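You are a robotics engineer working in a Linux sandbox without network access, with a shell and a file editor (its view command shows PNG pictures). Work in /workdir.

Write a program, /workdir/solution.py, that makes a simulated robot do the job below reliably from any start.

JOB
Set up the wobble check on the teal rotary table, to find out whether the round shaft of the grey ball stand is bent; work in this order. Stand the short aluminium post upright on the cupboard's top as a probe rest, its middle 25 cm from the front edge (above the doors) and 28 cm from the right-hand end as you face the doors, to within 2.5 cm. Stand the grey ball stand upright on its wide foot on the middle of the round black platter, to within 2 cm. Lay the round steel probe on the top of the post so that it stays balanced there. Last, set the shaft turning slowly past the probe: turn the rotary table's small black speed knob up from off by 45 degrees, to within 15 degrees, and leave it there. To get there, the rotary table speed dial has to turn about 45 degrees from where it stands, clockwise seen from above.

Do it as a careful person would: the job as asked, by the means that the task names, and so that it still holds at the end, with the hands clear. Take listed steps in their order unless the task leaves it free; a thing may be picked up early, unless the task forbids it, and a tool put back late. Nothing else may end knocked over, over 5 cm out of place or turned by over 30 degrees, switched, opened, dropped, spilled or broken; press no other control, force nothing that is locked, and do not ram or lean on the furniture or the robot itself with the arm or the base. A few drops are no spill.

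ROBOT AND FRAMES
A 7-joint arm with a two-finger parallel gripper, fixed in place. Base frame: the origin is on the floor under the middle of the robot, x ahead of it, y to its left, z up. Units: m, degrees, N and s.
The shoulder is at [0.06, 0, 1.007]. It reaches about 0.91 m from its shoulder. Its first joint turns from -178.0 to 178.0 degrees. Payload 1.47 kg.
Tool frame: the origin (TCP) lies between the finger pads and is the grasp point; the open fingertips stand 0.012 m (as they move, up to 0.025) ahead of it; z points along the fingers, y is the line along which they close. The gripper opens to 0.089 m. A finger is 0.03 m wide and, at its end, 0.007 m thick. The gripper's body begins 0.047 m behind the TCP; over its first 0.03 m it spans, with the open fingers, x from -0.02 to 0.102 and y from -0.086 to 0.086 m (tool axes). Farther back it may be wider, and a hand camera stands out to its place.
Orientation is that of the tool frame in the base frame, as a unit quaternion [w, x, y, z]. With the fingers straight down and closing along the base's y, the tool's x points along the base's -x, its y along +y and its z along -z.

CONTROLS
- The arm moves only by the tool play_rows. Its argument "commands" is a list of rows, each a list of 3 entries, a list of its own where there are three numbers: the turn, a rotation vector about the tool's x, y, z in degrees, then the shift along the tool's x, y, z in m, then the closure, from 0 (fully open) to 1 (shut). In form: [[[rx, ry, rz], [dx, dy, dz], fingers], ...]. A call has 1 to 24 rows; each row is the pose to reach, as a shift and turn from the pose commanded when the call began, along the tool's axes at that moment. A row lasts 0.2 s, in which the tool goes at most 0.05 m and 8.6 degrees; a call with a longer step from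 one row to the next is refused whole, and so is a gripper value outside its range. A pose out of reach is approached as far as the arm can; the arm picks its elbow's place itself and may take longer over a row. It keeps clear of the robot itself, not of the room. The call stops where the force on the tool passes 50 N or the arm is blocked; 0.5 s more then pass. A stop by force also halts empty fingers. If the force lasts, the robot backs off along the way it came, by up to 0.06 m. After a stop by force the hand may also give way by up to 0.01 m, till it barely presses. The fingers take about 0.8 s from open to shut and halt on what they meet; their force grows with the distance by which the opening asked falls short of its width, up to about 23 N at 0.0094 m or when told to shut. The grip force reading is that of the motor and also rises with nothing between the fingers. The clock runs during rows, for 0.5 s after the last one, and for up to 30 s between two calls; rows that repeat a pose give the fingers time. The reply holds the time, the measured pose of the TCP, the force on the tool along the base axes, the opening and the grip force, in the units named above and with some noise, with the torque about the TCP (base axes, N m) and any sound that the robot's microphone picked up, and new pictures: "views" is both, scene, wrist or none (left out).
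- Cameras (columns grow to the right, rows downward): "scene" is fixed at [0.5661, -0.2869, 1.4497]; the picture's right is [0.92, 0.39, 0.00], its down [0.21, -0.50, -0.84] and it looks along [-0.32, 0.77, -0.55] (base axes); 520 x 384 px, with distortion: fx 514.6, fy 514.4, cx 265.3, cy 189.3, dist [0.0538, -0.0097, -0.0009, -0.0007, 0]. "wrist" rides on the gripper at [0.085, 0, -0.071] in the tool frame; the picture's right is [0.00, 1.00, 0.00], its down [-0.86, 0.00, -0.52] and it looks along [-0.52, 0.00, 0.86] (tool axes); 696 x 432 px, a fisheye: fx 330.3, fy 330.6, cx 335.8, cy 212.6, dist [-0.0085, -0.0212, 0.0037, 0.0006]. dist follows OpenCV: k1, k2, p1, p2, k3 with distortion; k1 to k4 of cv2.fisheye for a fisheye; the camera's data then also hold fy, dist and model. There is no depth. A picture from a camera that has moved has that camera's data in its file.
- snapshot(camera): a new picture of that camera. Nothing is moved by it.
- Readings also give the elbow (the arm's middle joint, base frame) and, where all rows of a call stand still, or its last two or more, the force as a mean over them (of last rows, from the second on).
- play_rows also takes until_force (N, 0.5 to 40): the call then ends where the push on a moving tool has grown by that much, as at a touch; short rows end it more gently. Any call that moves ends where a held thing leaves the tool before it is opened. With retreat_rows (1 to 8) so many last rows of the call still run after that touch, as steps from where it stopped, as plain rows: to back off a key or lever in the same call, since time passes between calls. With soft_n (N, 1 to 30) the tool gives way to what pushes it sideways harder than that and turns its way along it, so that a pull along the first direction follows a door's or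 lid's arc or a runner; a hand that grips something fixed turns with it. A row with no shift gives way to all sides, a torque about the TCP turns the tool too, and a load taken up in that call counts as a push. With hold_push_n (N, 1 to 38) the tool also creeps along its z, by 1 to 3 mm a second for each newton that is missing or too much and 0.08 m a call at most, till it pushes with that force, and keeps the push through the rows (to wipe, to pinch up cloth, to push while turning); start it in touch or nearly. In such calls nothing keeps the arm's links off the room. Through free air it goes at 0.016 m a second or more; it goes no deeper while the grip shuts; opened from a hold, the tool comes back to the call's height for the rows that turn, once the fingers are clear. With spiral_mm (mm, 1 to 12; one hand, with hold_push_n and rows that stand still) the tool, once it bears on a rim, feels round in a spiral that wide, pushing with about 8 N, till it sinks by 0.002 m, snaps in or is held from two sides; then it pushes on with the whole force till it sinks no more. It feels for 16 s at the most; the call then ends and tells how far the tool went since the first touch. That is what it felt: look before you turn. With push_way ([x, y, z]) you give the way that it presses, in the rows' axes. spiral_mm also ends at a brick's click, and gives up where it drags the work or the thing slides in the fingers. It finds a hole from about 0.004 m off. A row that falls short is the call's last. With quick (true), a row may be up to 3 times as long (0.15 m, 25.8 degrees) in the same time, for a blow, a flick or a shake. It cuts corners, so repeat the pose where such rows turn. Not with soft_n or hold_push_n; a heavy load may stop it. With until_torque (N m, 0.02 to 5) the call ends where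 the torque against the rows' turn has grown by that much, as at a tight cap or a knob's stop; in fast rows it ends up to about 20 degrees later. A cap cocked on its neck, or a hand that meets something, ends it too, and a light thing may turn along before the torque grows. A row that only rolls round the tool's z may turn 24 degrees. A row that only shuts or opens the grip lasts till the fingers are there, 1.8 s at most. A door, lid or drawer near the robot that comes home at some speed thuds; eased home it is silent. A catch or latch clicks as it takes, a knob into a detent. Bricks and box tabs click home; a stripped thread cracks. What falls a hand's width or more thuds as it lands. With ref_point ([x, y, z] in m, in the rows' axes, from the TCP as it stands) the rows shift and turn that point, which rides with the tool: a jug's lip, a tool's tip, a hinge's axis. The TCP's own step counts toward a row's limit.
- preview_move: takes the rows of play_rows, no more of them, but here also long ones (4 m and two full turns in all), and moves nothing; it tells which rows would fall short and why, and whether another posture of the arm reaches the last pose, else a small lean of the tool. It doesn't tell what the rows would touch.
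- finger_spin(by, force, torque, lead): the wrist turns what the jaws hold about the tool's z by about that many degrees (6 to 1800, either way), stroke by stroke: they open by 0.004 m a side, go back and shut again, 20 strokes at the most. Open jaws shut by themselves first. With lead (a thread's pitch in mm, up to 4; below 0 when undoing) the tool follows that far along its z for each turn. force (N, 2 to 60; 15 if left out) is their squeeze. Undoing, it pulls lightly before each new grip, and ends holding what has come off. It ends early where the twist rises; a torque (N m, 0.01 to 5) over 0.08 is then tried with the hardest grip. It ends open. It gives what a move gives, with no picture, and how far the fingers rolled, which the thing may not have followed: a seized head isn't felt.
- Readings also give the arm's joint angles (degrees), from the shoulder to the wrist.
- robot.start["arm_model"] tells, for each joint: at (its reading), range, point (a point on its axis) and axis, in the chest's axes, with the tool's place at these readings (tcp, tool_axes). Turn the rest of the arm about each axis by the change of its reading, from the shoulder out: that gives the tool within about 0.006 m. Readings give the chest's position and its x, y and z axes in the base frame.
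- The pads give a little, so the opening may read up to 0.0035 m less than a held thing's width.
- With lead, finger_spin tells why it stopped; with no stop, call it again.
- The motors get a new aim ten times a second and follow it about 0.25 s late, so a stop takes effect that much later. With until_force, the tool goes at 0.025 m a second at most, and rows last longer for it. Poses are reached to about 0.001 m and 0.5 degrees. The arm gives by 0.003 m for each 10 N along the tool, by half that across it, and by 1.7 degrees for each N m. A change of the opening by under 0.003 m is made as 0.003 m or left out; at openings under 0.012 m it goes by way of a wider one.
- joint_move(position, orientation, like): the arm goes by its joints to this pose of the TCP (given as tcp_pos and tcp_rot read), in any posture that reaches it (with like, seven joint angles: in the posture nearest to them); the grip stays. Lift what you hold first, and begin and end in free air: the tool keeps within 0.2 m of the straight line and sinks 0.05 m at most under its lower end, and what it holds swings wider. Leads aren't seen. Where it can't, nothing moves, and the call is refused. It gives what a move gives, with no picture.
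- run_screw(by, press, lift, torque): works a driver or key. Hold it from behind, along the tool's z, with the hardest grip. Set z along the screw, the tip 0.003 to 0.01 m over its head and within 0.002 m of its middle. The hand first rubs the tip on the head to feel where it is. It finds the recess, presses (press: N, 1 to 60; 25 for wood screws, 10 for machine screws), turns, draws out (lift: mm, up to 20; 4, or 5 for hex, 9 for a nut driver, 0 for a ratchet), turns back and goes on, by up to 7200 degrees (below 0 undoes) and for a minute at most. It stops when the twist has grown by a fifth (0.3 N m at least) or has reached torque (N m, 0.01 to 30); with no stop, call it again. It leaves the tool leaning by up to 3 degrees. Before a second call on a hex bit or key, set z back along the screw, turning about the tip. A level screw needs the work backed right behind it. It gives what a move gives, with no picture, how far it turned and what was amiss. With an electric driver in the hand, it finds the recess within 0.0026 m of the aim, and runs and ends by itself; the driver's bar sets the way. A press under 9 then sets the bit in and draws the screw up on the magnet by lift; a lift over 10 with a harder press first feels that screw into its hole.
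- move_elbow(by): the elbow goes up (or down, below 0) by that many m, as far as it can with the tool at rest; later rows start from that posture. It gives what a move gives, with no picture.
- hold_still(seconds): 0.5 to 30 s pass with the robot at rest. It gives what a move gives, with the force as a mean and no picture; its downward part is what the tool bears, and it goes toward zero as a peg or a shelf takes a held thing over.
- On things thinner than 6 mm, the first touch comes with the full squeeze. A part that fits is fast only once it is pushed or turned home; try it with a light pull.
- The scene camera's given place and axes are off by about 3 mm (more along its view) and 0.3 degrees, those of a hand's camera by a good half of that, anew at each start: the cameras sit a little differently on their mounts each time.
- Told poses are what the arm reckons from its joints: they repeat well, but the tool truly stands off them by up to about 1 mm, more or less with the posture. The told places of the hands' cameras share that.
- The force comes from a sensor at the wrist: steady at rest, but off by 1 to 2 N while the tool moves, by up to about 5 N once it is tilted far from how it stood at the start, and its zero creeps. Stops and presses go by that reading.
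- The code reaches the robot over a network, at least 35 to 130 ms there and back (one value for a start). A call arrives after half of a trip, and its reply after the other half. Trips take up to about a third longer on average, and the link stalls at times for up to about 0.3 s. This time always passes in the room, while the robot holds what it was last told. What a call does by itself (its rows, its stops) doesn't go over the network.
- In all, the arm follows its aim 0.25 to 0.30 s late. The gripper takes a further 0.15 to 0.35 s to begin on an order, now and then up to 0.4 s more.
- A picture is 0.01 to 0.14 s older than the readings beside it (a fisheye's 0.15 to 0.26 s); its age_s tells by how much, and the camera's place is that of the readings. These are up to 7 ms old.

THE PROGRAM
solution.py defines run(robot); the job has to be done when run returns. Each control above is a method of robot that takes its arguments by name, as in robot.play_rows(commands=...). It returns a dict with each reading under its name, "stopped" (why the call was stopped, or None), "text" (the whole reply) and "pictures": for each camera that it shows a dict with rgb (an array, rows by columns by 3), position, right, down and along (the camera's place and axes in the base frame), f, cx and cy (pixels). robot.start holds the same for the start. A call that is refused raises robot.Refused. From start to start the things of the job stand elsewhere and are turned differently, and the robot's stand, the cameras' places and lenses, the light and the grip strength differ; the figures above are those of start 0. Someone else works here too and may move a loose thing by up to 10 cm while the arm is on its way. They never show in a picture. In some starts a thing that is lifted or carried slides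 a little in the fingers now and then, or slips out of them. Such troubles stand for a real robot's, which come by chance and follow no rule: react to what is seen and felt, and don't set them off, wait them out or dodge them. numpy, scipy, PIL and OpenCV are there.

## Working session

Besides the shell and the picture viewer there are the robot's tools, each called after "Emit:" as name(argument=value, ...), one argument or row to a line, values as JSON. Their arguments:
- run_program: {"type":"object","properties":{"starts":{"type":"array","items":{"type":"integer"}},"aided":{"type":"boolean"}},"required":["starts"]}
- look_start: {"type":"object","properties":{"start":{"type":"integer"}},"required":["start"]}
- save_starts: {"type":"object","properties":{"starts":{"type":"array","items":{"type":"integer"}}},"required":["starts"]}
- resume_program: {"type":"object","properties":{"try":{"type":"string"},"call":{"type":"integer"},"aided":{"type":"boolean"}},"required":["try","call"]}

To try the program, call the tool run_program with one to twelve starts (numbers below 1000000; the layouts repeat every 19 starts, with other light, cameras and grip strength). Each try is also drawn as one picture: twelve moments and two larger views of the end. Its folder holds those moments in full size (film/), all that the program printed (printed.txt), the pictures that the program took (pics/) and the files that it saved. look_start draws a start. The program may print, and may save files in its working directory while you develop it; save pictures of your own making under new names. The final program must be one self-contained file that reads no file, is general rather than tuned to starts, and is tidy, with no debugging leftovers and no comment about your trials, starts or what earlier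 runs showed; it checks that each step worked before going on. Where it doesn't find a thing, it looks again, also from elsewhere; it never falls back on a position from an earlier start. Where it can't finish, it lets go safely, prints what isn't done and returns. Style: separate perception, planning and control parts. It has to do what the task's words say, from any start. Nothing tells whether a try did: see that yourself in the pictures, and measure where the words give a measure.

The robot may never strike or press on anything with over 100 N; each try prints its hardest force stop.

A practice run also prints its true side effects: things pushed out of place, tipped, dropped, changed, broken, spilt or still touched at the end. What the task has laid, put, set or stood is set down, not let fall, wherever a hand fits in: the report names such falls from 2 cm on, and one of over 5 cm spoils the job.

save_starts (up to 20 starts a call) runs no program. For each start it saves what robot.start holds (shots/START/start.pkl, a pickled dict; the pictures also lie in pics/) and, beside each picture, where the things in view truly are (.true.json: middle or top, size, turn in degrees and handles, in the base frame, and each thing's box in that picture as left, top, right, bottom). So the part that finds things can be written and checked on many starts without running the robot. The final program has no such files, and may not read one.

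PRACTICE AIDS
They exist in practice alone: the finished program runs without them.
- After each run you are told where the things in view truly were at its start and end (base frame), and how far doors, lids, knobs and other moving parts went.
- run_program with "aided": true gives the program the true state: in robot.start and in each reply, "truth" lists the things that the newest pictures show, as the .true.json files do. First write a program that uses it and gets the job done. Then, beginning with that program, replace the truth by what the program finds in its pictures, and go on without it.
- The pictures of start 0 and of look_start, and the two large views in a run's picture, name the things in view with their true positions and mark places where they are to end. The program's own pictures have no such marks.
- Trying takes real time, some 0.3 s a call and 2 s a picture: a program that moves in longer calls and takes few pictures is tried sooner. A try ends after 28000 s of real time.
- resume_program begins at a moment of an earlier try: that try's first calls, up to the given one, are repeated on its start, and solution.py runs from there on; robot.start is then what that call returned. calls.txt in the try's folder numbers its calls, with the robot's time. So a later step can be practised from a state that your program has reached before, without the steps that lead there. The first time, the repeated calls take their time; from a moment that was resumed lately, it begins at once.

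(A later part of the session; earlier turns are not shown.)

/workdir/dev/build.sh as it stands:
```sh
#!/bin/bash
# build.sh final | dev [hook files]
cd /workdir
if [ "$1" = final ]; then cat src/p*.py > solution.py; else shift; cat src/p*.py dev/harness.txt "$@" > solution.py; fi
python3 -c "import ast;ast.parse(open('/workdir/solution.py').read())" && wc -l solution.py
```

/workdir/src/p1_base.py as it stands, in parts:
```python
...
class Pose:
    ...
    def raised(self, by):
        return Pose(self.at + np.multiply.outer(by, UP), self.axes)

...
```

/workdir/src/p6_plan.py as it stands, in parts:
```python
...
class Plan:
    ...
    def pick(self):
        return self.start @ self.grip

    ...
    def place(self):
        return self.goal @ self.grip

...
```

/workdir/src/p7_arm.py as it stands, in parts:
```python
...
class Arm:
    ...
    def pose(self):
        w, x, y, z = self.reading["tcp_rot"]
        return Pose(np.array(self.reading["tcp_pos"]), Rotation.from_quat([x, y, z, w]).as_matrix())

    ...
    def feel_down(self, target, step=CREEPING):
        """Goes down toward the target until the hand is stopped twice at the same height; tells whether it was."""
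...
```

```bash
cd /workdir; cat src/p4_things.py src/p5_world.py
```

```text
def block_distance(points, low, high):
    """Signed distance from a block."""
    beyond = np.maximum(np.array(low) - points, points - np.array(high))
    return np.linalg.norm(np.maximum(beyond, 0), axis=-1) + np.minimum(beyond.max(-1), 0)


def round_distance(points, radius, low, high):
    """Signed distance from a cylinder about z."""
    flat = np.stack([np.hypot(points[..., 0], points[..., 1]), points[..., 2]], -1)
    return block_distance(flat, (-radius, low), (radius, high))


@dataclass
class Bench:
    """What stays in place: the rotary table (at the platter's middle) and the cupboard's top (at its corner)."""
    table: Pose
    corner: Pose

    @property
    def top(self):
        return self.corner.at[2]

    @property
    def knob(self):
        return self.table.outward(np.array([KNOB_AT, 0.0, KNOB_TOP]))

    @property
    def post_goal(self):
        return self.corner.outward(np.array([POST_FROM_FRONT, POST_FROM_END, 0.0]))

    @property
    def left(self):
        """The heading along the cupboard, to the left as one faces the doors."""
        return heading_of(self.corner.axes[:, 1])

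    def area(self, step):
        """Points over the part of the top where the loose things can be."""
        return self.corner.outward(lattice(span(-0.01, CUPBOARD_DEPTH - 0.02, step), span(0.0, 0.58, step), [0.0]))

    def support(self, points):
        """The height of the fixed surface under each point."""
        back, left, _ = np.moveaxis(self.table.inward(points), -1, 0)
        case = (back > CASE_FRONT) & (back < CASE_BACK) & (abs(left) < CASE_SIDE)
        return np.select([np.hypot(back, left) < PLATTER_RADIUS, case],
                         [self.table.at[2], self.table.at[2] + CASE_TOP], self.top)

    def colour_cast(self, view):
        """The colour of the bare top in a picture, or None if it shows too little of it."""
        points = self.area(0.008)
        pixels = view.project(points[self.support(points) == self.top])
        tones = sample(blurred(view.rgb, 2.0), pixels)[sample(view.clear, pixels) > 0.99]
        tones = tones[(tones.mean(1) > 40) & (tones[:, 0] > 0.7 * tones[:, 1])]
        return np.median(tones / tones.mean(1, keepdims=True), axis=0) if len(tones) > 100 else None


# ======================================================================================
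# Perception: the loose things. Each has its z along its length and its origin in its middle.
# ======================================================================================

@dataclass
class Rest:
    """One way to rest on a level surface, and how finely to search for it."""
    axes: np.ndarray
    height: float
    headings: np.ndarray
    step: float
    telltale: float     # the height at which the thing is easiest to see

    def poses(self, spots, headings):
        return Pose(spots + self.height * UP, about_z(headings) @ self.axes)


def across_view(view, poses):
    """For round things: the way to the camera, its distance, and the way across the axis as seen from it."""
    toward = view.camera.at - poses.at
    distance = np.linalg.norm(toward, axis=-1)
    toward = toward / distance[:, None]
    return toward, distance, unit(np.cross(poses.axis, toward) + 1e-7 * np.cross(view.camera.axes[:, 0], toward))


class Post:
    """A length of slotted profile: its ends show the section, each side a dark slot."""
    name = "post"
    length, grip_width, found_from, sure_from = POST_HEIGHT, POST_SIDE, 0.42, 0.6
    grip_places, grip_sides = (-0.01, 0.01), span(0, 270, 90)
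    rests = (Rest(np.eye(3), POST_HEIGHT / 2, span(0, 80, 10), 0.0035, POST_HEIGHT),
             Rest(turned([0, 90, 0]), POST_SIDE / 2, span(0, 170, 10), 0.005, POST_SIDE))
    half = np.array([POST_SIDE, POST_SIDE, POST_HEIGHT]) / 2

    def __init__(self):
        end = lattice(span(-0.0183, 0.0183, 0.0034), span(-0.0183, 0.0183, 0.0034), [POST_HEIGHT / 2])
        fine = end[:, None, :2] + lattice(span(-0.002, 0.002, 0.001), span(-0.002, 0.002, 0.001))
        side = lattice([POST_SIDE / 2], span(-0.0165, 0.0165, 0.003), span(-0.036, 0.036, 0.018))
        slot = ramp(abs(side[:, 1]), 0.002, 0.006)
        self.faces = ((2, end, self.metal(fine).mean(1), 2.0), (0, side, slot, 1.0),
                      (1, side[:, [1, 0, 2]], slot, 1.0))

    @staticmethod
    def metal(points):
        far, near = 1000 * abs(points).max(-1), 1000 * abs(points).min(-1)
        slot = (far > 7.5) & (near < np.where(far < 15.5, np.minimum(far - 3, 10), 4))
        return ~(slot | (np.hypot(far, near) < 3.4) | ((near > 12.5) & (far < 17.5)))

    def distance(self, points):
        return block_distance(points, -self.half, self.half)

    @cached_property
    def shell(self):
        return block_points(-self.half, self.half, 0.01)

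    def hint(self, view):
        return view.busy

    def match(self, view, poses):
        """How well the faces that look toward the camera show their pattern, and how much of them is seen."""
        eye = np.einsum("nji,nj->ni", poses.axes, view.camera.at - poses.at)
        mirrored = Pose(poses.at, poses.axes * np.where(eye < 0, -1, 1)[:, None, :])
        total, weight = 0.0, 1e-6
        for axis, points, pattern, worth in self.faces:
            pixels = view.project(mirrored.outward(points))
            seen, light = sample(view.clear, pixels), sample(view.light, pixels)
            facing = (abs(eye[:, axis]) - self.half[axis]) / np.linalg.norm(eye, axis=1)
            share = worth * ramp(facing, 0.05, 0.7) * seen.mean(1)
            fit = correlation(light, pattern, seen, 0.08)
            if axis < 2:
                fit = fit * (0.55 + 0.45 * self.slot_ends(view, mirrored, axis))
            total, weight = total + share * fit, weight + share
        return total / weight, np.minimum(weight, 1.0)

    def slot_ends(self, view, poses, axis):
        """How sharply the picture changes at the two ends of a side."""
        points = lattice([POST_SIDE / 2], [-0.015, -0.008, 0.0, 0.008, 0.015], [-0.0415, -0.0385, 0.0385, 0.0415])
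        pixels = view.project(poses.outward(points[:, [axis, 1 - axis, 2]]))
        change = sample(view.light, pixels[:, ::2]) - sample(view.light, pixels[:, 1::2])
        return np.tanh(abs(change) / 0.2).mean(1)


class Stand:
    """A blue-grey shaft on a conical foot, known by its colour and outline."""
    name = "ball stand"
    length, grip_width, found_from, sure_from = STAND_HEIGHT, 2 * STAND_SHAFT, 0.5, 0.8
    grip_places, grip_sides = (0.017,), span(0, 345, 15)
    slope = np.degrees(np.arctan2(STAND_FOOT - STAND_SHAFT, STAND_HEIGHT - STAND_RIM))
    rests = (Rest(np.eye(3), STAND_HEIGHT / 2, np.zeros(1), 0.005, STAND_HEIGHT / 2),
             Rest(turned([0, 90 + slope, 0]), 0.019, span(0, 340, 20), 0.008, 0.019))
    heights = np.r_[0.001, span(STAND_RIM, STAND_CONE, 0.005), span(0.024, STAND_HEIGHT - 0.001, 0.007)]
    radii = np.interp(heights, [STAND_RIM, STAND_CONE], [STAND_FOOT, STAND_SHAFT])
    heights = heights - STAND_HEIGHT / 2

    def distance(self, points):
        foot = -STAND_HEIGHT / 2
        return np.minimum(round_distance(points, STAND_SHAFT, foot, -foot),
                          round_distance(points, STAND_FOOT, foot, foot + (STAND_RIM + STAND_CONE) / 2))

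    @cached_property
    def shell(self):
        return (self.radii[:, None, None] * level(span(0, 330, 30)) + self.heights[:, None, None] * UP).reshape(-1, 3)

    def hint(self, view):
        return blurred(view.slate, 2.0)

    def match(self, view, poses):
        """The overlap of the outline with the blue-grey pixels, and how much of it is seen."""
        toward, distance, across = across_view(view, poses)
        along = np.cross(toward, across)
        a, b = lattice(span(-0.048, 0.048, 0.003), span(-0.036, 0.036, 0.003)).T.astype(np.float32)
        pixels = view.project(poses.at[:, None] + a[:, None] * along[:, None] + b[:, None] * across[:, None])
        facing, sideways = (poses.axis * toward).sum(1)[:, None], (poses.axis * along).sum(1)[:, None]
        inside = np.zeros(pixels.shape[:2], np.float32)
        for height, radius in zip(self.heights, self.radii):
            zoom = 1 / np.maximum(1 - height * facing / distance[:, None], 0.2)
            depth = radius * abs(facing)
            depth = np.maximum(depth, 0.003) if abs(height) > 0.028 else np.maximum(depth, 0.008)
            off = np.hypot((a / zoom - height * sideways) / depth, b / zoom / radius)
            inside = np.maximum(inside, ramp((1 - off) * np.minimum(depth, radius), -0.0012, 0.0012))
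        seen, slate = sample(view.clear, pixels), sample(view.slate, pixels)
        overlap = (np.minimum(inside, slate) * seen).sum(1) / ((np.maximum(inside, slate) * seen).sum(1) + 1)
        return overlap, ramp(weighted_mean(seen, inside), 0.2, 0.9)


class Probe:
    """A steel rod: warm grey, streaked with highlights along its length."""
    name = "probe"
    length, grip_width, found_from, sure_from = PROBE_LENGTH, 2 * PROBE_RADIUS, 0.45, 0.65
    grip_places, grip_sides = span(-0.033, 0.033, 0.011), (-10, 0, 10, 170, 180, 190)
    rests = (Rest(turned([0, 90, 0]), PROBE_RADIUS, span(0, 170, 10), 0.005, PROBE_RADIUS),)
    along = np.r_[-0.054, -0.0475, span(-0.0405, 0.0405, 0.009), 0.0475, 0.054]
    across = span(-0.016, 0.016, 0.002)

    def distance(self, points):
        return round_distance(points, PROBE_RADIUS, -PROBE_LENGTH / 2, PROBE_LENGTH / 2)

    @cached_property
    def shell(self):
        return (PROBE_RADIUS * level(span(0, 315, 45))
                + span(-PROBE_LENGTH / 2, PROBE_LENGTH / 2, 0.011)[:, None, None] * UP).reshape(-1, 3)

    def hint(self, view):
        return view.busy

    def match(self, view, poses):
        """How much the rod stands out from what is beside it and beyond its ends, and how much of it is seen."""
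        toward, _, across = across_view(view, poses)
        on_rod = abs(self.along) < PROBE_LENGTH / 2
        near_end = ~on_rod & (self.along * (poses.axis * toward).sum(1)[:, None] > 0)
        bulge = np.where(near_end, -1, 1)[..., None] * np.sqrt(np.maximum(PROBE_RADIUS ** 2 - self.across ** 2, 0))
        pixels = view.project(poses.at[:, None, None] + self.along[:, None, None] * poses.axis[:, None, None]
                              + self.across[:, None] * across[:, None, None]
                              + bulge[..., None] * np.cross(across, poses.axis)[:, None, None])
        light, warmth = sample(view.light, pixels), np.clip(sample(view.warmth, pixels), -0.01, 0.04) / 0.04
        core = abs(self.across) < 0.007
        seen = sample(view.clear, pixels)[..., core].min(-1)
        rod, beyond = on_rod * seen, ~on_rod * seen

        slope = np.tanh(np.diff(light, axis=-1) / 0.15)
        inner = abs(self.across[1:] + self.across[:-1]) / 2 < 0.008
        rough, tint = abs(slope)[..., inner].mean(-1), warmth[..., core].mean(-1)
        ends = weighted_mean(rough + tint, rod) - weighted_mean(rough + tint, beyond)

        halves = np.stack([rod * (self.along < -0.01), rod * (self.along > 0.01)], 1)
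        streaks = abs(weighted_mean(np.swapaxes(slope, 1, 2)[:, None], halves[:, :, None])).mean(1)
        tints = weighted_mean(np.swapaxes(warmth, 1, 2), rod[:, None])
        body = streaks[:, inner].mean(1)
        sides = (body - streaks[:, [0, 1, -2, -1]].mean(1) + tints[:, core].mean(1)
                 - np.maximum(tints[:, :3].mean(1), tints[:, -3:].mean(1)) / 2 - tints[:, [0, 1, -2, -1]].mean(1) / 2)
        score = np.sqrt(np.maximum(ends, 0) * np.maximum(sides, 0)) * ramp(body, 0.1, 0.3)
        return score / 1.3, ramp(seen.mean(-1), 0.3, 1.0)


THINGS = POST, STAND, PROBE = Post(), Stand(), Probe()


def evidence(thing, views, poses):
    """A score for each pose, pooled over the pictures that show it."""
    scores, weights = np.moveaxis([thing.match(view, poses) for view in views], 1, 0)
    return (scores * weights).sum(0) / np.maximum(weights.sum(0), 0.7)


def is_upright(pose):
    return abs(pose.axis[2]) > 0.95


def refit(thing, views, pose):
    """The best pose near the given one, slid and turned on its support, and its score."""
    def poses(tries):
        return Pose(pose.at + tries[..., :3], about_z(tries[..., 3]) @ pose.axes)

    turn = 0.0 if thing is STAND and is_upright(pose) else 4.0
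    best, score = climb(lambda tries: evidence(thing, views, poses(tries)), np.zeros(4),
                        [0.003, 0.003, 0.0, turn], rounds=7, count=64)
    return poses(best), score


def search(thing, views, spots_at):
    """Likely resting poses of the thing with their scores. spots_at(step) gives the points on which it may rest."""
    fits = []
    for rest in thing.rests:
        spots = spots_at(rest.step)
        hints, seen = np.moveaxis([[sample(image, view.project(spots + rest.telltale * UP))
                                    for image in (thing.hint(view), view.clear)] for view in views], 1, 0)
        spots = spots[(hints * seen).sum(0) > 0.45 * seen.sum(0) + 0.01]
        if len(spots):
            seeds = np.c_[np.repeat(spots, len(rest.headings), axis=0), np.tile(rest.headings, len(spots))]
            scores = in_batches(lambda tries: evidence(thing, views, rest.poses(tries[:, :3], tries[:, 3])), seeds)
            fits += [refit(thing, views, rest.poses(seeds[i, :3], seeds[i, 3]))
                     for i in distinct_best(seeds[:, :3], scores, 4, 0.015)]
    return sorted(fits, key=lambda fit: -fit[1])


def read_knob(view, bench):
    """The middle of the knob's top, and how far its white pointer is turned clockwise from off (the table's left)."""
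    ring = level(span(0, 345, 15))
    rim = np.vstack([radius * ring - 0.005 * UP for radius in (0.0105, 0.012, 0.014, 0.0155)])
    bar = lattice([-0.0028, -0.0007, 0.0007, 0.0028], span(0.003, 0.0105, 0.0015), [0.0])

    def match(points, pattern):
        pixels = view.project(points)
        return correlation(sample(view.light, pixels), pattern, sample(view.clear, pixels), 0.1)

    shift, rim_score = climb(lambda tries: match(bench.knob + tries[:, None] + rim, np.repeat([0, 0, 1, 1], len(ring))),
                             np.zeros(3), [0.003, 0.003, 0.0])
    middle = bench.knob + shift

    def pointer(tries):
        axes = bench.table.axes @ about_z(-tries[:, 0])
        return match(Pose(middle + tries[:, 1:] * axes[..., 0], axes).outward(bar), 1.0 * (abs(bar[:, 0]) < 0.001))

    seeds = lattice(span(-90, 265, 5), [-0.001, 0.0, 0.001])
    (angle, _), bar_score = climb(pointer, seeds[np.argmax(pointer(seeds))], [4.0, 0.0005])
    if min(rim_score, bar_score) < 0.6:
        raise Trouble("the speed knob is not seen well enough")
    return middle, float(angle)


# ======================================================================================
# Perception: what is known of the room
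# ======================================================================================

KNOB = "speed knob"


def height_range(thing, pose):
    heights = pose.outward(thing.shell)[..., 2]
    return heights.min(-1), heights.max(-1)


class World:
    """The bench, the loose things as they were last seen, and the room that all of them take up."""
    MAP_STEP, CLUTTER_HEIGHT = 0.004, 0.035

    def __init__(self, bench, mount):
        self.bench, self.mount = bench, mount
        self.poses = {}
        self.false_leads = {thing: [] for thing in THINGS}
        self.clutter = None
        self.knob_angle = 0.0

    def prepared(self, view):
        view.remount(self.mount)
        view.cast = self.bench.colour_cast(view)
        return view

    def spots(self, thing, step):
        """Points on which the thing may rest; for the probe they include the post's top."""
        points = self.bench.area(step)
        points[:, 2] = self.bench.support(points)
        if thing is PROBE and POST in self.poses:
            post = self.poses[POST]
            over = POST.distance(post.inward(points * [1, 1, 0] + post.at * UP)) < 0
            points[over, 2] = height_range(POST, post)[1]
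        return points

    def update(self, things, views):
        """Looks for the things where they were last, or else all over the top; returns those not found."""
        known = {thing: self.poses.pop(thing) for thing in things if thing in self.poses}
        fits = {thing: refit(thing, views, pose) for thing, pose in known.items()}
        self.poses.update({thing: pose for thing, (pose, score) in fits.items() if score >= thing.sure_from})
        if POST in known and PROBE in self.poses and self.lies_on(self.poses[PROBE], known[POST]):
            self.poses[POST] = known[POST]      # its top is hidden, but it holds the probe up
        for thing in things:
            if thing not in self.poses:
                found = search(thing, views, lambda step: self.spots(thing, step))
                found = [(pose, score) for pose, score in found + [fits.get(thing, (None, 0.0))]
                         if score >= thing.found_from and self.is_plausible(thing, pose)]
                if found:
                    self.poses[thing] = max(found, key=lambda fit: fit[1])[0]
        return [thing for thing in things if thing not in self.poses]

    def is_plausible(self, thing, pose):
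        overlap = -self.clearance(pose.outward(thing.shell), height_range(thing, pose)[0], thing).min()
        return overlap < 0.008 and all(np.linalg.norm(pose.at - lead) > 0.012 for lead in self.false_leads[thing])

    def confirm(self, thing, view):
        """The thing's pose from a close look; raises Trouble if it is no longer where it was seen."""
        before = self.poses.pop(thing)
        pose, score = refit(thing, [view], before)
        if score < thing.found_from or np.linalg.norm(pose.at - before.at) > 0.012:
            self.false_leads[thing].append(before.at)
            raise Trouble(f"the {thing.name} is not where it was seen")
        self.poses[thing] = pose
        return pose

    @staticmethod
    def lies_on(probe, post):
        return abs(probe.at[2] - height_range(POST, post)[1] - PROBE_RADIUS) < 0.004 \
            and np.linalg.norm((probe.at - post.at)[:2]) < POST_SIDE / 2

    def map_clutter(self, views):
        """Notes how far each place on the top is from other things: what is very bright or dark in all pictures."""
        backs, lefts = np.arange(0, CUPBOARD_DEPTH, self.MAP_STEP), np.arange(0, 0.7, self.MAP_STEP)
        points = self.bench.corner.outward(lattice(backs, lefts, [0.015])).reshape(len(backs), len(lefts), 3)
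        odd, shown = np.ones(points.shape[:2], bool), np.zeros(points.shape[:2], bool)
        for view in views:
            pixels = view.project(points)
            light, seen = sample(blurred(view.light, 1.5), pixels), sample(view.clear, pixels) > 0.99
            usual = cv2.medianBlur(np.uint8(40 * np.where(seen, light, np.median(light))), 51) / 40
            odd &= ~seen | (light > usual + 0.25) | (light < usual - 0.6)
            shown |= seen
        odd &= shown & (self.clearance(points, self.bench.top) > 0.02) & (backs[:, None] > 0.02)
        self.clutter = self.MAP_STEP * cv2.distanceTransform(np.uint8(~odd), cv2.DIST_L2, 3)

    def clutter_distance(self, points):
        local = self.bench.corner.inward(points)
        cells = np.clip(local[..., 1::-1] / self.MAP_STEP, 0, np.array(self.clutter.shape[::-1]) - 1)
        return np.maximum(sample(self.clutter, cells), local[..., 2] - self.CLUTTER_HEIGHT)

    def clearance(self, points, floor, without=None):
        """Each point's distance from the wall and from all that is known to stand higher than the floor."""
        table, above = self.bench.table.inward(points), floor + 0.004 - self.bench.table.at[2]
        distances = [CUPBOARD_DEPTH - 0.02 - self.bench.corner.inward(points)[..., 0]]
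        if CASE_TOP > above:
            distances.append(block_distance(table, (CASE_FRONT, -CASE_SIDE, CASE_FOOT),
                                            (CASE_BACK, CASE_SIDE, CASE_TOP)))
        if 0.0 > above:
            distances.append(round_distance(table, PLATTER_RADIUS, CASE_FOOT, 0.0))
        if KNOB_TOP > above and without is not KNOB:
            distances.append(round_distance(table - (KNOB_AT, 0, 0), KNOB_RADIUS, CASE_TOP, KNOB_TOP))
        distances += [thing.distance(pose.inward(points)) for thing, pose in self.poses.items()
                      if thing is not without and height_range(thing, pose)[1] > floor + 0.004]
        return np.min(distances, axis=0)
```

```bash
cd /workdir; cat src/p6_plan.py src/p7_arm.py
```

```text
# ======================================================================================
# Planning
# ======================================================================================

HOVER = 0.11            # above a grasp, for a close look
SLIDE_ROOM = 0.03       # left free under a tall thing in the hand, in case it slides down
RELEASE_GAP = 0.014     # how much wider than a thing the fingers are when they leave it
KNOB_OPENING, KNOB_GRIP = 0.05, 0.008

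# Where the hand's camera looks from: back and left of the platter, height over the top, heading from "back", tilt.
FROM_RIGHT, FROM_FRONT = (-0.04, 0.05, 0.40, 90.0, 30.0), (-0.20, 0.22, 0.43, 0.0, 38.0)
FROM_LEFT, OVER_KNOB = (-0.08, -0.02, 0.36, -80.0, 25.0), (-0.17, 0.0, 0.36, 0.0, 35.0)
OVER_LEFT, OVER_BACK = (-0.08, 0.17, 0.34, 60.0, 40.0), (-0.02, 0.13, 0.34, 20.0, 45.0)
SURVEYS = ((FROM_FRONT, FROM_RIGHT), (OVER_KNOB, OVER_LEFT), (FROM_LEFT, OVER_BACK))


def station_pose(table, station):
    """The tool's pose that puts the camera at a station."""
    back, left, height, heading, tilt = station
    return table @ Pose(np.array([back, left, CASE_FOOT + height]), tool_axes(heading, tilt)) \
        @ Pose(-HAND_CAMERA, np.eye(3))


class Reach:
    """What suits the arm, judged from its shoulder."""

    def __init__(self, shoulder):
        self.shoulder = shoulder

    def wrist(self, tool):
        return tool.at - WRIST_BEHIND_TCP * tool.axis - self.shoulder

    def roll(self, tool):
        """About the angle of the last joint, which cannot pass half a turn."""
        return wrap(heading_of(self.wrist(tool)) - tool_angles(tool.axes)[0])

    def posture(self, tool):
        """Joint angles like those with which the arm should take the pose: elbow up, in line with the hand."""
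        return [float(heading_of(self.wrist(tool))), 0.0, 0.0, 85.0, 0.0, 80.0, float(self.roll(tool))]

    def cost(self, tools):
        """How awkward each pose is, together with the way down to it; infinite where it is not to be had."""
        _, tilt, lean = tool_angles(tools.axes)
        stretch, roll = np.linalg.norm(self.wrist(tools.raised(HOVER)), axis=-1), abs(self.roll(tools))
        cost = (abs(tilt) / 30 + abs(lean) / 10 + 2 * ramp(roll, 90, 165)
                + 3 * ramp(stretch, 0.675, 0.72) + 3 * ramp(stretch, 0.40, 0.28))
        return np.where((tilt > -51) & (tilt < 62) & (abs(lean) < 12) & (stretch < 0.72) & (roll < 165), cost, np.inf)

    def line(self, start, end, step, turn):
        """Poses along the straight way, at most step and turn apart, turning the way that the last joint can."""
        first, last = tool_angles(start.axes), tool_angles(end.axes)
        swing = wrap(heading_of(self.wrist(end)) - heading_of(self.wrist(start)))
        last[0] = first[0] + swing - self.roll(end) + self.roll(start)
        count = np.ceil(max(np.linalg.norm(end.at - start.at) / step, np.linalg.norm(last - first) / turn, 1))
        shares = np.arange(1, count + 1)[:, None] / count
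        return Pose(start.at + shares * (end.at - start.at), tool_axes(*(first + shares * (last - first)).T))


@dataclass
class Plan:
    """A way to move a thing from its start to its goal. The grip is the tool's pose in the thing's frame."""
    thing: object
    start: Pose
    goal: Pose
    grip: Pose
    opening: float
    approach_height: float = None
    carry_height: float = None

    @property
    def pick(self):
        return self.start @ self.grip

    @property
    def place(self):
        return self.goal @ self.grip

    @property
    def fingertips(self):
        """The height of the open hand's lowest point at the grasp."""
        return self.pick.outward(hand_points(self.opening))[:, 2].min()

    @property
    def waypoints(self):
        return [self.pick.at_height(self.approach_height), self.pick, self.pick.at_height(self.carry_height),
                self.place.at_height(self.carry_height), self.place, self.place.raised(HOVER)]


class Planner:
    """Chooses grasps, goals and heights that keep the hand clear of everything."""

    def __init__(self, world, reach):
        self.world, self.reach = world, reach
        self.failed_picks = []

    def goals(self, thing):
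        """The poses that the job allows for the thing, and a cost for each."""
        bench, turns = self.world.bench, span(0, 345, 15)
        headings, rest = bench.left + turns, thing.rests[0]
        if thing is STAND:
            return rest.poses(np.tile(bench.table.at, (len(turns), 1)), headings), np.zeros(len(turns))
        if thing is PROBE:      # best pointing at the stand's shaft
            top = self.world.poses[POST].at + POST_HEIGHT / 2 * UP
            return rest.poses(np.tile(top, (len(turns), 1)), headings), abs(wrap(turns, 180)) / 20
        poses = rest.poses(np.tile(bench.post_goal, (2 * len(turns), 1)), np.tile(headings, 2))
        poses.axes[len(turns):] *= [1, -1, -1]      # either end may be up
        return poses, np.tile(abs(wrap(turns, 90)) / 45, 2)

    def in_the_way(self, thing, goal):
        """Another thing that lies on this one or where it has to go; or None."""
        poses = self.world.poses
        if thing is POST and PROBE in poses and self.world.lies_on(poses[PROBE], poses[POST]):
            return PROBE
        for other, pose in poses.items():
            if other is not thing and thing is not PROBE and other.distance(pose.inward(goal.outward(thing.shell))).min() < 0.004:
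                return other
        return None

    def spare_places(self, thing):
        """Free places to put the thing down as it rests now; for one that has fallen, such that it can be stood up."""
        world, bench, pose = self.world, self.world.bench, self.world.poses[thing]
        back, left, headings = lattice(span(0.06, 0.36, 0.03), span(0.27, 0.51, 0.03), span(0, 330, 30)).T
        rest = thing.rests[0 if is_upright(pose) else -1]
        places = rest.poses(bench.corner.outward(np.c_[back, left, 0 * back]), headings)
        costs = np.linalg.norm(places.at - pose.at, axis=1) / 0.2
        costs += self.crowding(places.raised(0.002).outward(thing.shell), bench.top, thing, 0.03)
        if thing is not POST:
            costs[np.linalg.norm(places.at - bench.post_goal, axis=1) < 0.09] = np.inf
        if thing is not PROBE and not is_upright(pose):
            tools = (places @ Pose(max(thing.grip_places) * UP, tool_axes(180.0, -42.0))).raised(0.018)
            costs += self.reach.cost(tools) + self.crowding(tools.outward(hand_points(0.06)), bench.top, thing, 0.02)
        best = np.argsort(costs)[:40]
        return places[best], costs[best]

    def crowding(self, points, floor, without, wanted=0.012):
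        """For each set of points, a cost for being nearer to other things than wanted; infinite if they meet."""
        room = self.world.clearance(points, floor, without).min(-1)
        clutter = self.world.clutter_distance(points).min(-1)
        cost = 9 * ramp(room, wanted, 0.0) ** 2 + 0.5 * ramp(room, 0.03, 0.01) + 5 * ramp(clutter, wanted, 0.0)
        return np.where((room > 0) & (points[..., 2].min(-1) > floor), cost, np.inf)

    def grasps(self, thing):
        """Poses of the tool that hold the thing well and touch nothing else, with their openings and costs."""
        start = self.world.poses[thing]
        floor = height_range(thing, start)[0]
        sides, tilts, places = lattice(thing.grip_sides, span(-175, 180, 5), thing.grip_places).T
        tools = start @ Pose(places[:, None] * UP, tool_axes(sides, tilts))
        costs = self.reach.cost(tools) + (abs(places) / 0.01 if thing is PROBE else 0.0)
        tools, costs = tools[np.isfinite(costs)], costs[np.isfinite(costs)]
        lowest = tools.outward(hand_points(thing.grip_width))[..., 2].min(1)
        tools = tools.raised(np.maximum(floor + 0.002 - lowest, 0.0))

        core = start.outward(span(-thing.length / 2, thing.length / 2, 0.002)[:, None] * UP)
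        x, _, z = np.moveaxis((core - tools.at[:, None]) @ tools.axes, -1, 0)
        behind_tips = fingertip_reach(thing.grip_width) - z
        between_pads = 0.002 * ((abs(x) < 0.0145) & (behind_tips > 0.001) & (behind_tips < 0.036)).sum(1)
        costs = np.where(between_pads > 0.007, costs + ramp(between_pads, 0.02, 0.0), np.inf)
        for failed in self.failed_picks:
            costs += 3.0 * (angle_between(tools, failed) < 25) * (np.linalg.norm(tools.at - failed.at, axis=1) < 0.015)

        options = []
        for gap, price in ((0.03, 0.0), (RELEASE_GAP, 1.0)):
            points = tools.outward(hand_points(thing.grip_width + gap))
            straddles = thing.distance(start.inward(points)).min(1) > 0.003
            options.append(np.where(straddles, costs + price + self.crowding(points, floor, thing), np.inf))
        return tools, thing.grip_width + np.array([0.03, RELEASE_GAP])[np.argmin(options, 0)], np.min(options, 0)

    def plans(self, thing, goals, goal_costs, hand):
        """Plans that are clear of all known things, the best first. The hand is at the given pose now."""
        start = self.world.poses[thing]
        tools, openings, costs = self.grasps(thing)
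        grips = start.inverse() @ tools
        costs = costs + abs(self.reach.roll(tools) - self.reach.roll(hand)) / 360
        pairs = np.array([costs[i] + goal_costs + self.reach.cost(goals @ grips[i])
                          + abs(self.reach.roll(goals @ grips[i]) - self.reach.roll(tools[i])) / 120
                          for i in range(len(costs))]).reshape(len(costs), len(goal_costs))
        ranked, floor = [], height_range(thing, goals[0])[0]
        for i in np.argsort(pairs.min(1))[:40]:
            points = (goals @ grips[i]).outward(hand_points(thing.grip_width + RELEASE_GAP))
            totals = pairs[i] + self.crowding(points, floor, thing)
            ranked += [(totals[j], i, j) for j in np.flatnonzero(np.isfinite(totals))]
        offered = []
        for _, i, j in sorted(ranked):
            plan = Plan(thing, start, goals[j], grips[i], openings[i])
            if len(offered) < 60 and not any(angle_between(plan.pick, other.pick) < 12
                                             and angle_between(plan.place, other.place) < 25 for other in offered):
                offered.append(plan)
                plan.approach_height = self.clear_height(hand, plan.pick, plan.pick.at[2] + HOVER,
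                                                         hand_points(MAX_OPENING), 0.03)
                plan.carry_height = self.carry_height(plan)
                if plan.approach_height is not None and plan.carry_height is not None:
                    yield plan

    def carry_height(self, plan):
        load = plan.grip.inward(plan.thing.shell)
        slide = 0.0 if plan.thing is PROBE else SLIDE_ROOM
        lowest = max(plan.pick.at[2], plan.place.at[2]) + slide + 0.012
        return self.clear_height(plan.pick, plan.place, lowest, np.vstack([load, hand_points(plan.thing.grip_width)]),
                                 0.012, plan.thing, slide)

    def clear_height(self, start, end, lowest, points, margin, without=None, sag=0.0):
        """The least height at which points of the tool's frame pass over everything from start to end; or None."""
        for height in lowest + span(0.0, 0.12, 0.01):
            line = self.reach.line(start.at_height(max(height, start.at[2])), end.at_height(height), 0.015, 10.0)
            swept = line.raised(-sag).outward(points)
            if (self.world.clearance(swept, self.world.bench.top, without).min() > margin
                    and swept[..., 2].min() > self.world.bench.top + World.CLUTTER_HEIGHT - sag):
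                return height
        return None

    def knob_axes(self):
        """The tool's axes for taking the knob, such that the whole turn is easy and clear of the things."""
        headings, costs = span(0, 345, 15), 0.0
        at = np.tile(self.world.bench.knob + KNOB_GRIP * UP, (len(headings), 1))
        for turn in span(-KNOB_TURN, 0.0, 15):
            tools = Pose(at, tool_axes(headings + turn))
            costs = costs + self.reach.cost(tools) + abs(self.reach.roll(tools)) / 180 + self.crowding(
                tools.outward(hand_points(KNOB_OPENING)), self.world.bench.table.at[2] + CASE_TOP, KNOB, 0.02)
        if not np.isfinite(costs.min()):
            raise Trouble("there is no room for the hand at the speed knob")
        return tool_axes(headings[np.argmin(costs)])


# ======================================================================================
# Control
# ======================================================================================

class Arm:
    """Moves of the arm and the fingers, each checked against the readings."""
    MAX_ROWS = 24
    FAST, CARRYING, GUARDED, CREEPING = 0.04, 0.015, 0.004, 0.0015      # m in a row

    def __init__(self, robot):
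        self.robot, self.reading = robot, robot.start
        chest = Pose(np.array(robot.start["chest position"]), np.array(robot.start["chest axes"]).T)
        self.reach = Reach(chest.outward(np.array(robot.start["arm_model"]["point"][1])))
        self.aimed_opening = min(self.opening, MAX_OPENING)
        self.held = None

    @property
    def pose(self):
        w, x, y, z = self.reading["tcp_rot"]
        return Pose(np.array(self.reading["tcp_pos"]), Rotation.from_quat([x, y, z, w]).as_matrix())

    @property
    def opening(self):
        return self.reading["width"]

    def call(self, control, **arguments):
        try:
            return getattr(self.robot, control)(**arguments)
        except self.robot.Refused as refusal:
            raise Trouble(f"the robot refused: {refusal}") from None

    def view(self, camera="wrist"):
        picture = self.call("snapshot", camera=camera)["pictures"][camera]
        return View(picture, self.pose, self.opening) if camera == "wrist" else View(picture)

    def rows(self, poses):
        steps = self.pose.inverse() @ poses
        closure = float(np.clip(1 - self.aimed_opening / MAX_OPENING, 0, 1))
        return [[turn.tolist(), shift.tolist(), closure]
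                for turn, shift in zip(Rotation.from_matrix(steps.axes).as_rotvec(degrees=True), steps.at)]

    def can_follow(self, waypoints):
        legs = [self.reach.line(start, end, 0.3, 45.0) for start, end in zip([self.pose] + waypoints, waypoints)]
        rows = [row for leg in legs for row in self.rows(leg)]
        try:
            return "would fall short" not in self.call("preview_move", commands=rows)["text"]
        except Trouble:
            return False

    def play(self, target, step, turn=7.0, **options):
        """Goes straight toward the target; tells whether something stopped the arm on the way."""
        line = self.reach.line(self.pose, target, step, turn)
        for first in range(0, len(line.at), self.MAX_ROWS):
            self.reading = self.call("play_rows", commands=self.rows(line[first:first + self.MAX_ROWS]), **options)
            if self.held and self.opening < self.held.grip_width - 0.006:
                name, self.held = self.held.name, None
                raise Trouble(f"the {name} slipped out of the fingers")
            if self.reading["stopped"]:
                return True
        return False

    def check_arrival(self, target):
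        if np.linalg.norm(self.pose.at - target.at) > 0.005 or angle_between(self.pose, target) > 3:
            raise Trouble("the arm did not get where it should")

    def move(self, target, step=FAST, turn=7.0, **options):
        self.play(target, step, turn, **options)
        self.check_arrival(target)

    def fly(self, target):
        """Goes to a pose well above everything, in a fresh posture."""
        quaternion = np.roll(Rotation.from_matrix(target.axes).as_quat(), 1)
        self.reading = self.call("joint_move", position=target.at.tolist(), orientation=quaternion.tolist(),
                                 like=self.reach.posture(target))
        self.check_arrival(target)

    def rise_to(self, height, step=FAST):
        if self.pose.at[2] < height - 0.005:
            self.play(self.pose.at_height(height), step)

    def feel_down(self, target, step=CREEPING):
        """Goes down toward the target until the hand is stopped twice at the same height; tells whether it was."""
        stopped_at = np.inf
        for _ in range(8):
            if not self.play(target, step, until_force=3.0):
                self.check_arrival(target)
                return False
            if self.pose.at[2] > stopped_at - 0.002:
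                return True
            stopped_at, step = self.pose.at[2], 0.001
        raise Trouble("the hand is hindered on its way down")

    def set_opening(self, opening, **options):
        self.aimed_opening = opening
        self.play(self.pose, self.FAST, **options)

    def close_on(self, width, name, **options):
        self.set_opening(0.0, **options)
        if abs(self.opening - width) > 0.005:
            raise Trouble(f"the fingers did not get hold of the {name}")

    def release(self):
        """Opens gently: first just enough to lose touch."""
        self.held, width = None, self.opening
        self.set_opening(width + 0.006)
        self.set_opening(width + RELEASE_GAP)
```

```bash
cd /workdir; cat src/p8_job.py
```

```text
# ======================================================================================
# The job
# ======================================================================================

class Job:
    """Looks at the bench, does the first step that is not done yet, and looks again, till all is done."""
    ROUNDS = 22
    STEPS = {POST: "standing the post at its place on the top", STAND: "standing the ball stand on the platter",
             PROBE: "laying the probe on the post", KNOB: "turning the speed knob up"}

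    def __init__(self, robot):
        self.arm = Arm(robot)
        self.first_views = [View(robot.start["pictures"]["scene"]),
                            View(robot.start["pictures"]["wrist"], self.arm.pose, self.arm.opening)]
        self.world = self.planner = None
        self.travel_height = self.arm.pose.at[2]

    def run(self):
        undone = list(self.STEPS)
        for remaining in reversed(range(self.ROUNDS)):
            try:
                self.survey(self.learn_bench() if self.world is None else None)
                undone = [step for step in self.STEPS if not self.is_done(step)]
                if not undone or not remaining:
                    break
                self.turn_knob() if undone[0] is KNOB else self.bring(undone[0])
            except Trouble as trouble:
                print(f"Trouble: {trouble}.")
                self.let_go()
        print("Not done: " + "; ".join(self.STEPS[step] for step in undone) + "." if undone
              else "The wobble check is set up.")

    def is_done(self, step):
        world, poses = self.world, self.world.poses
        if step is KNOB:
            return abs(world.knob_angle - KNOB_TURN) < 7
        if step not in poses:
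            return False
        if step is PROBE:
            return POST in poses and world.lies_on(poses[PROBE], poses[POST]) \
                and np.linalg.norm((poses[PROBE].at - poses[POST].at)[:2]) < 0.014
        goal, allowed = (world.bench.post_goal, 0.012) if step is POST else (world.bench.table.at, 0.009)
        return is_upright(poses[step]) and np.linalg.norm(poses[step].at - step.length / 2 * UP - goal) < allowed

    # ---- looking

    def look(self):
        return self.world.prepared(self.arm.view())

    def views_from(self, table, stations):
        """Pictures from those of the stations that the arm can get to."""
        views = []
        self.arm.rise_to(self.travel_height)
        if self.arm.aimed_opening < MAX_OPENING - 0.003:
            self.arm.set_opening(MAX_OPENING)
        for station in stations:
            try:
                self.arm.fly(station_pose(table, station))
                views.append(self.arm.view())
            except Trouble as trouble:
                print(f"No picture from one place: {trouble}.")
        if not views:
            raise Trouble("the arm cannot get to where it would see the bench")
        return views

    def look_around(self):
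        """The rotary table's rough place: from the first pictures, or else from more of them, all around."""
        views, shoulder = list(self.first_views), self.arm.reach.shoulder
        self.first_views = []
        for heading in (0, 50, -50, 100, -100, None):
            rough = find_table(views)
            if rough is not None:
                return rough
            if heading is not None:
                self.arm.fly(Pose(shoulder + 0.33 * level(heading) + 0.25 * UP, tool_axes(heading, 50.0)))
                views = views[-2:] + [self.arm.view(), self.arm.view("scene")]
        raise Trouble("the rotary table is not to be seen")

    def learn_bench(self):
        """Measures the rotary table and the cupboard's top; returns the pictures that show the loose things best."""
        rough = self.look_around()
        self.travel_height = rough[2] + 0.19
        views = []
        for stations in ((FROM_LEFT, OVER_KNOB) + SURVEYS[0], (OVER_LEFT, OVER_BACK)):
            views += self.views_from(table_pose(rough), stations)
            rough, _ = climb(lambda tries: table_match(views, tries), rough, [0.01, 0.01, 0.01, 3.0])
            try:
                table, mount = fit_table(views, rough)
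                self.world = World(Bench(table, find_corner(views, table)), mount)
            except Trouble as trouble:
                print(f"Looking again: {trouble}.")
                continue
            self.planner = Planner(self.world, self.arm.reach)
            return views[-2:]
        raise Trouble("the bench could not be measured")

    def survey(self, views=None):
        """Finds the loose things, from further stations for those that the first pictures do not show."""
        missing = THINGS
        for stations in SURVEYS:
            views = [self.world.prepared(view) for view in views or self.views_from(self.world.bench.table, stations)]
            missing = self.world.update(missing, views)
            if stations is SURVEYS[0]:
                self.world.map_clutter(views)
            if not missing:
                return
            views = None
        for thing in missing:
            self.world.false_leads[thing].clear()

    # ---- moving the things

    def bring(self, thing):
        """Moves the thing to its goal. What is in the way, or cannot go there as it lies, is first put aside."""
        if thing not in self.world.poses:
            raise Trouble(f"the {thing.name} is not to be seen")
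        goals, costs = self.planner.goals(thing)
        obstacle = self.planner.in_the_way(thing, goals[0])
        plan = None if obstacle else self.choose(thing, goals, costs)
        plan = plan or self.choose(obstacle or thing, *self.planner.spare_places(obstacle or thing))
        if plan is None:
            raise Trouble(f"there is no room to move the {(obstacle or thing).name}")
        try:
            plan = self.take(plan)
        except Trouble:
            self.planner.failed_picks.append(plan.pick)
            raise
        self.put(plan)

    def choose(self, thing, goals, costs):
        plans = islice(self.planner.plans(thing, goals, costs, self.arm.pose), 25)
        return next((plan for plan in plans if self.arm.can_follow(plan.waypoints)), None)

    def take(self, plan):
        """Closes the fingers on the thing, looking twice on the way down; returns the plan as it turned out."""
        arm, world, thing = self.arm, self.world, plan.thing
        arm.aimed_opening = plan.opening
        arm.move(plan.pick.at_height(plan.approach_height))
        if plan.approach_height > plan.pick.at[2] + HOVER + 0.005:
            arm.move(plan.pick.raised(HOVER))
        plan = replace(plan, start=world.confirm(thing, self.look()))
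        floor, top = height_range(thing, plan.start)
        arm.move(plan.pick.raised(top + 0.012 - plan.fingertips), Arm.CARRYING)
        world.confirm(thing, self.look())

        gap = plan.fingertips - floor
        if gap > 0.008:
            blocked = arm.feel_down(plan.pick, Arm.GUARDED)
        else:       # a flat grasp: the surface is felt for, as the fingertips must all but reach it
            arm.feel_down(plan.pick.raised(-gap - 0.005))
            blocked = arm.pose.at[2] > plan.pick.at[2] - gap + 0.005
            if not blocked:
                arm.move(plan.pick.at_height(arm.pose.at[2] + gap), Arm.GUARDED)
        if blocked:
            raise Trouble(f"the fingers met something on their way to the {thing.name}")
        arm.close_on(thing.grip_width, thing.name)
        arm.held = thing
        del world.poses[thing]
        world.false_leads[thing].clear()
        return plan

    def put(self, plan):
        """Carries the held thing to its goal and sets it down there; back to its start if that does not work."""
        try:
            self.carry(plan, plan.goal)
        except Trouble:
            if self.arm.held:
                self.carry(plan, plan.start)
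            raise

    def carry(self, plan, goal):
        arm, place = self.arm, goal @ plan.grip
        arm.rise_to(plan.carry_height, Arm.CARRYING)
        arm.move(place.at_height(plan.carry_height), Arm.CARRYING)
        touched = plan.carry_height > place.at[2] + 0.045 and arm.feel_down(place.raised(0.04), Arm.GUARDED)
        if not (touched or arm.feel_down(place.raised(-0.01))):
            raise Trouble(f"there is nothing under the {plan.thing.name} to set it on")
        arm.release()
        self.world.poses[plan.thing] = goal
        arm.rise_to(arm.pose.at[2] + 0.07, Arm.CARRYING)

    def let_go(self):
        """After trouble: sets down what is still held, frees the fingers and lifts the hand clear."""
        arm = self.arm
        try:
            if arm.held:
                arm.feel_down(arm.pose.at_height(self.world.bench.top), Arm.GUARDED)
            if arm.aimed_opening == 0.0:
                arm.release()
            arm.rise_to(self.travel_height, Arm.CARRYING)
        except Trouble as trouble:
            print(f"Trouble in letting go: {trouble}.")

    # ---- the knob

    def turn_knob(self):
        """Reads the knob's pointer, turns it by what is missing, and reads it again."""
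        arm, world = self.arm, self.world
        hold = Pose(world.bench.knob + KNOB_GRIP * UP, self.planner.knob_axes())
        arm.move(hold.at_height(self.travel_height))
        arm.aimed_opening = KNOB_OPENING
        arm.move(hold.raised(0.06))
        middle, world.knob_angle = read_knob(self.look(), world.bench)
        if self.is_done(KNOB):
            return
        hold = Pose(middle + KNOB_GRIP * UP, hold.axes)
        arm.move(hold.raised(0.035), Arm.CARRYING)
        if arm.feel_down(hold, Arm.GUARDED):
            raise Trouble("the fingers met something on their way to the speed knob")
        arm.close_on(2 * KNOB_RADIUS, KNOB, soft_n=4.0)
        turn = np.clip(world.knob_angle - KNOB_TURN, -KNOB_TURN - 5, KNOB_TURN)
        arm.play(Pose(arm.pose.at, about_z(turn) @ arm.pose.axes), Arm.GUARDED, 4.0, soft_n=4.0)
        arm.release()
        arm.move(arm.pose.raised(0.06), Arm.CARRYING)
        _, world.knob_angle = read_knob(self.look(), world.bench)


def run(robot):
    Job(robot).run()
```

```bash
cd /workdir; python3 - <<'E'
import re
p='src/p8_job.py'; s=open(p).read()
s=s.replace("arm.feel_down(plan.pick.raised(-gap - 0.005))","arm.feel_down(plan.pick.raised(-gap - 0.009))")
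s=s.replace("blocked = arm.pose.at[2] > plan.pick.at[2] - gap + 0.005","blocked = arm.pose.at[2] > plan.pick.at[2] - gap + 0.008")
s=s.replace("arm.feel_down(place.raised(-0.01))","arm.feel_down(place.raised(-0.015))")
open(p,'w').write(s)
E
dev/build.sh dev dev/hook_inhand.txt; cat dev/hook_inhand.txt
```

```text
1528 solution.py
_fd = Arm.feel_down
def _feel(self, target, step=Arm.CREEPING):
    if self.held and step == Arm.CREEPING: self.view()
    return _fd(self, target, step)
Arm.feel_down = _feel
```

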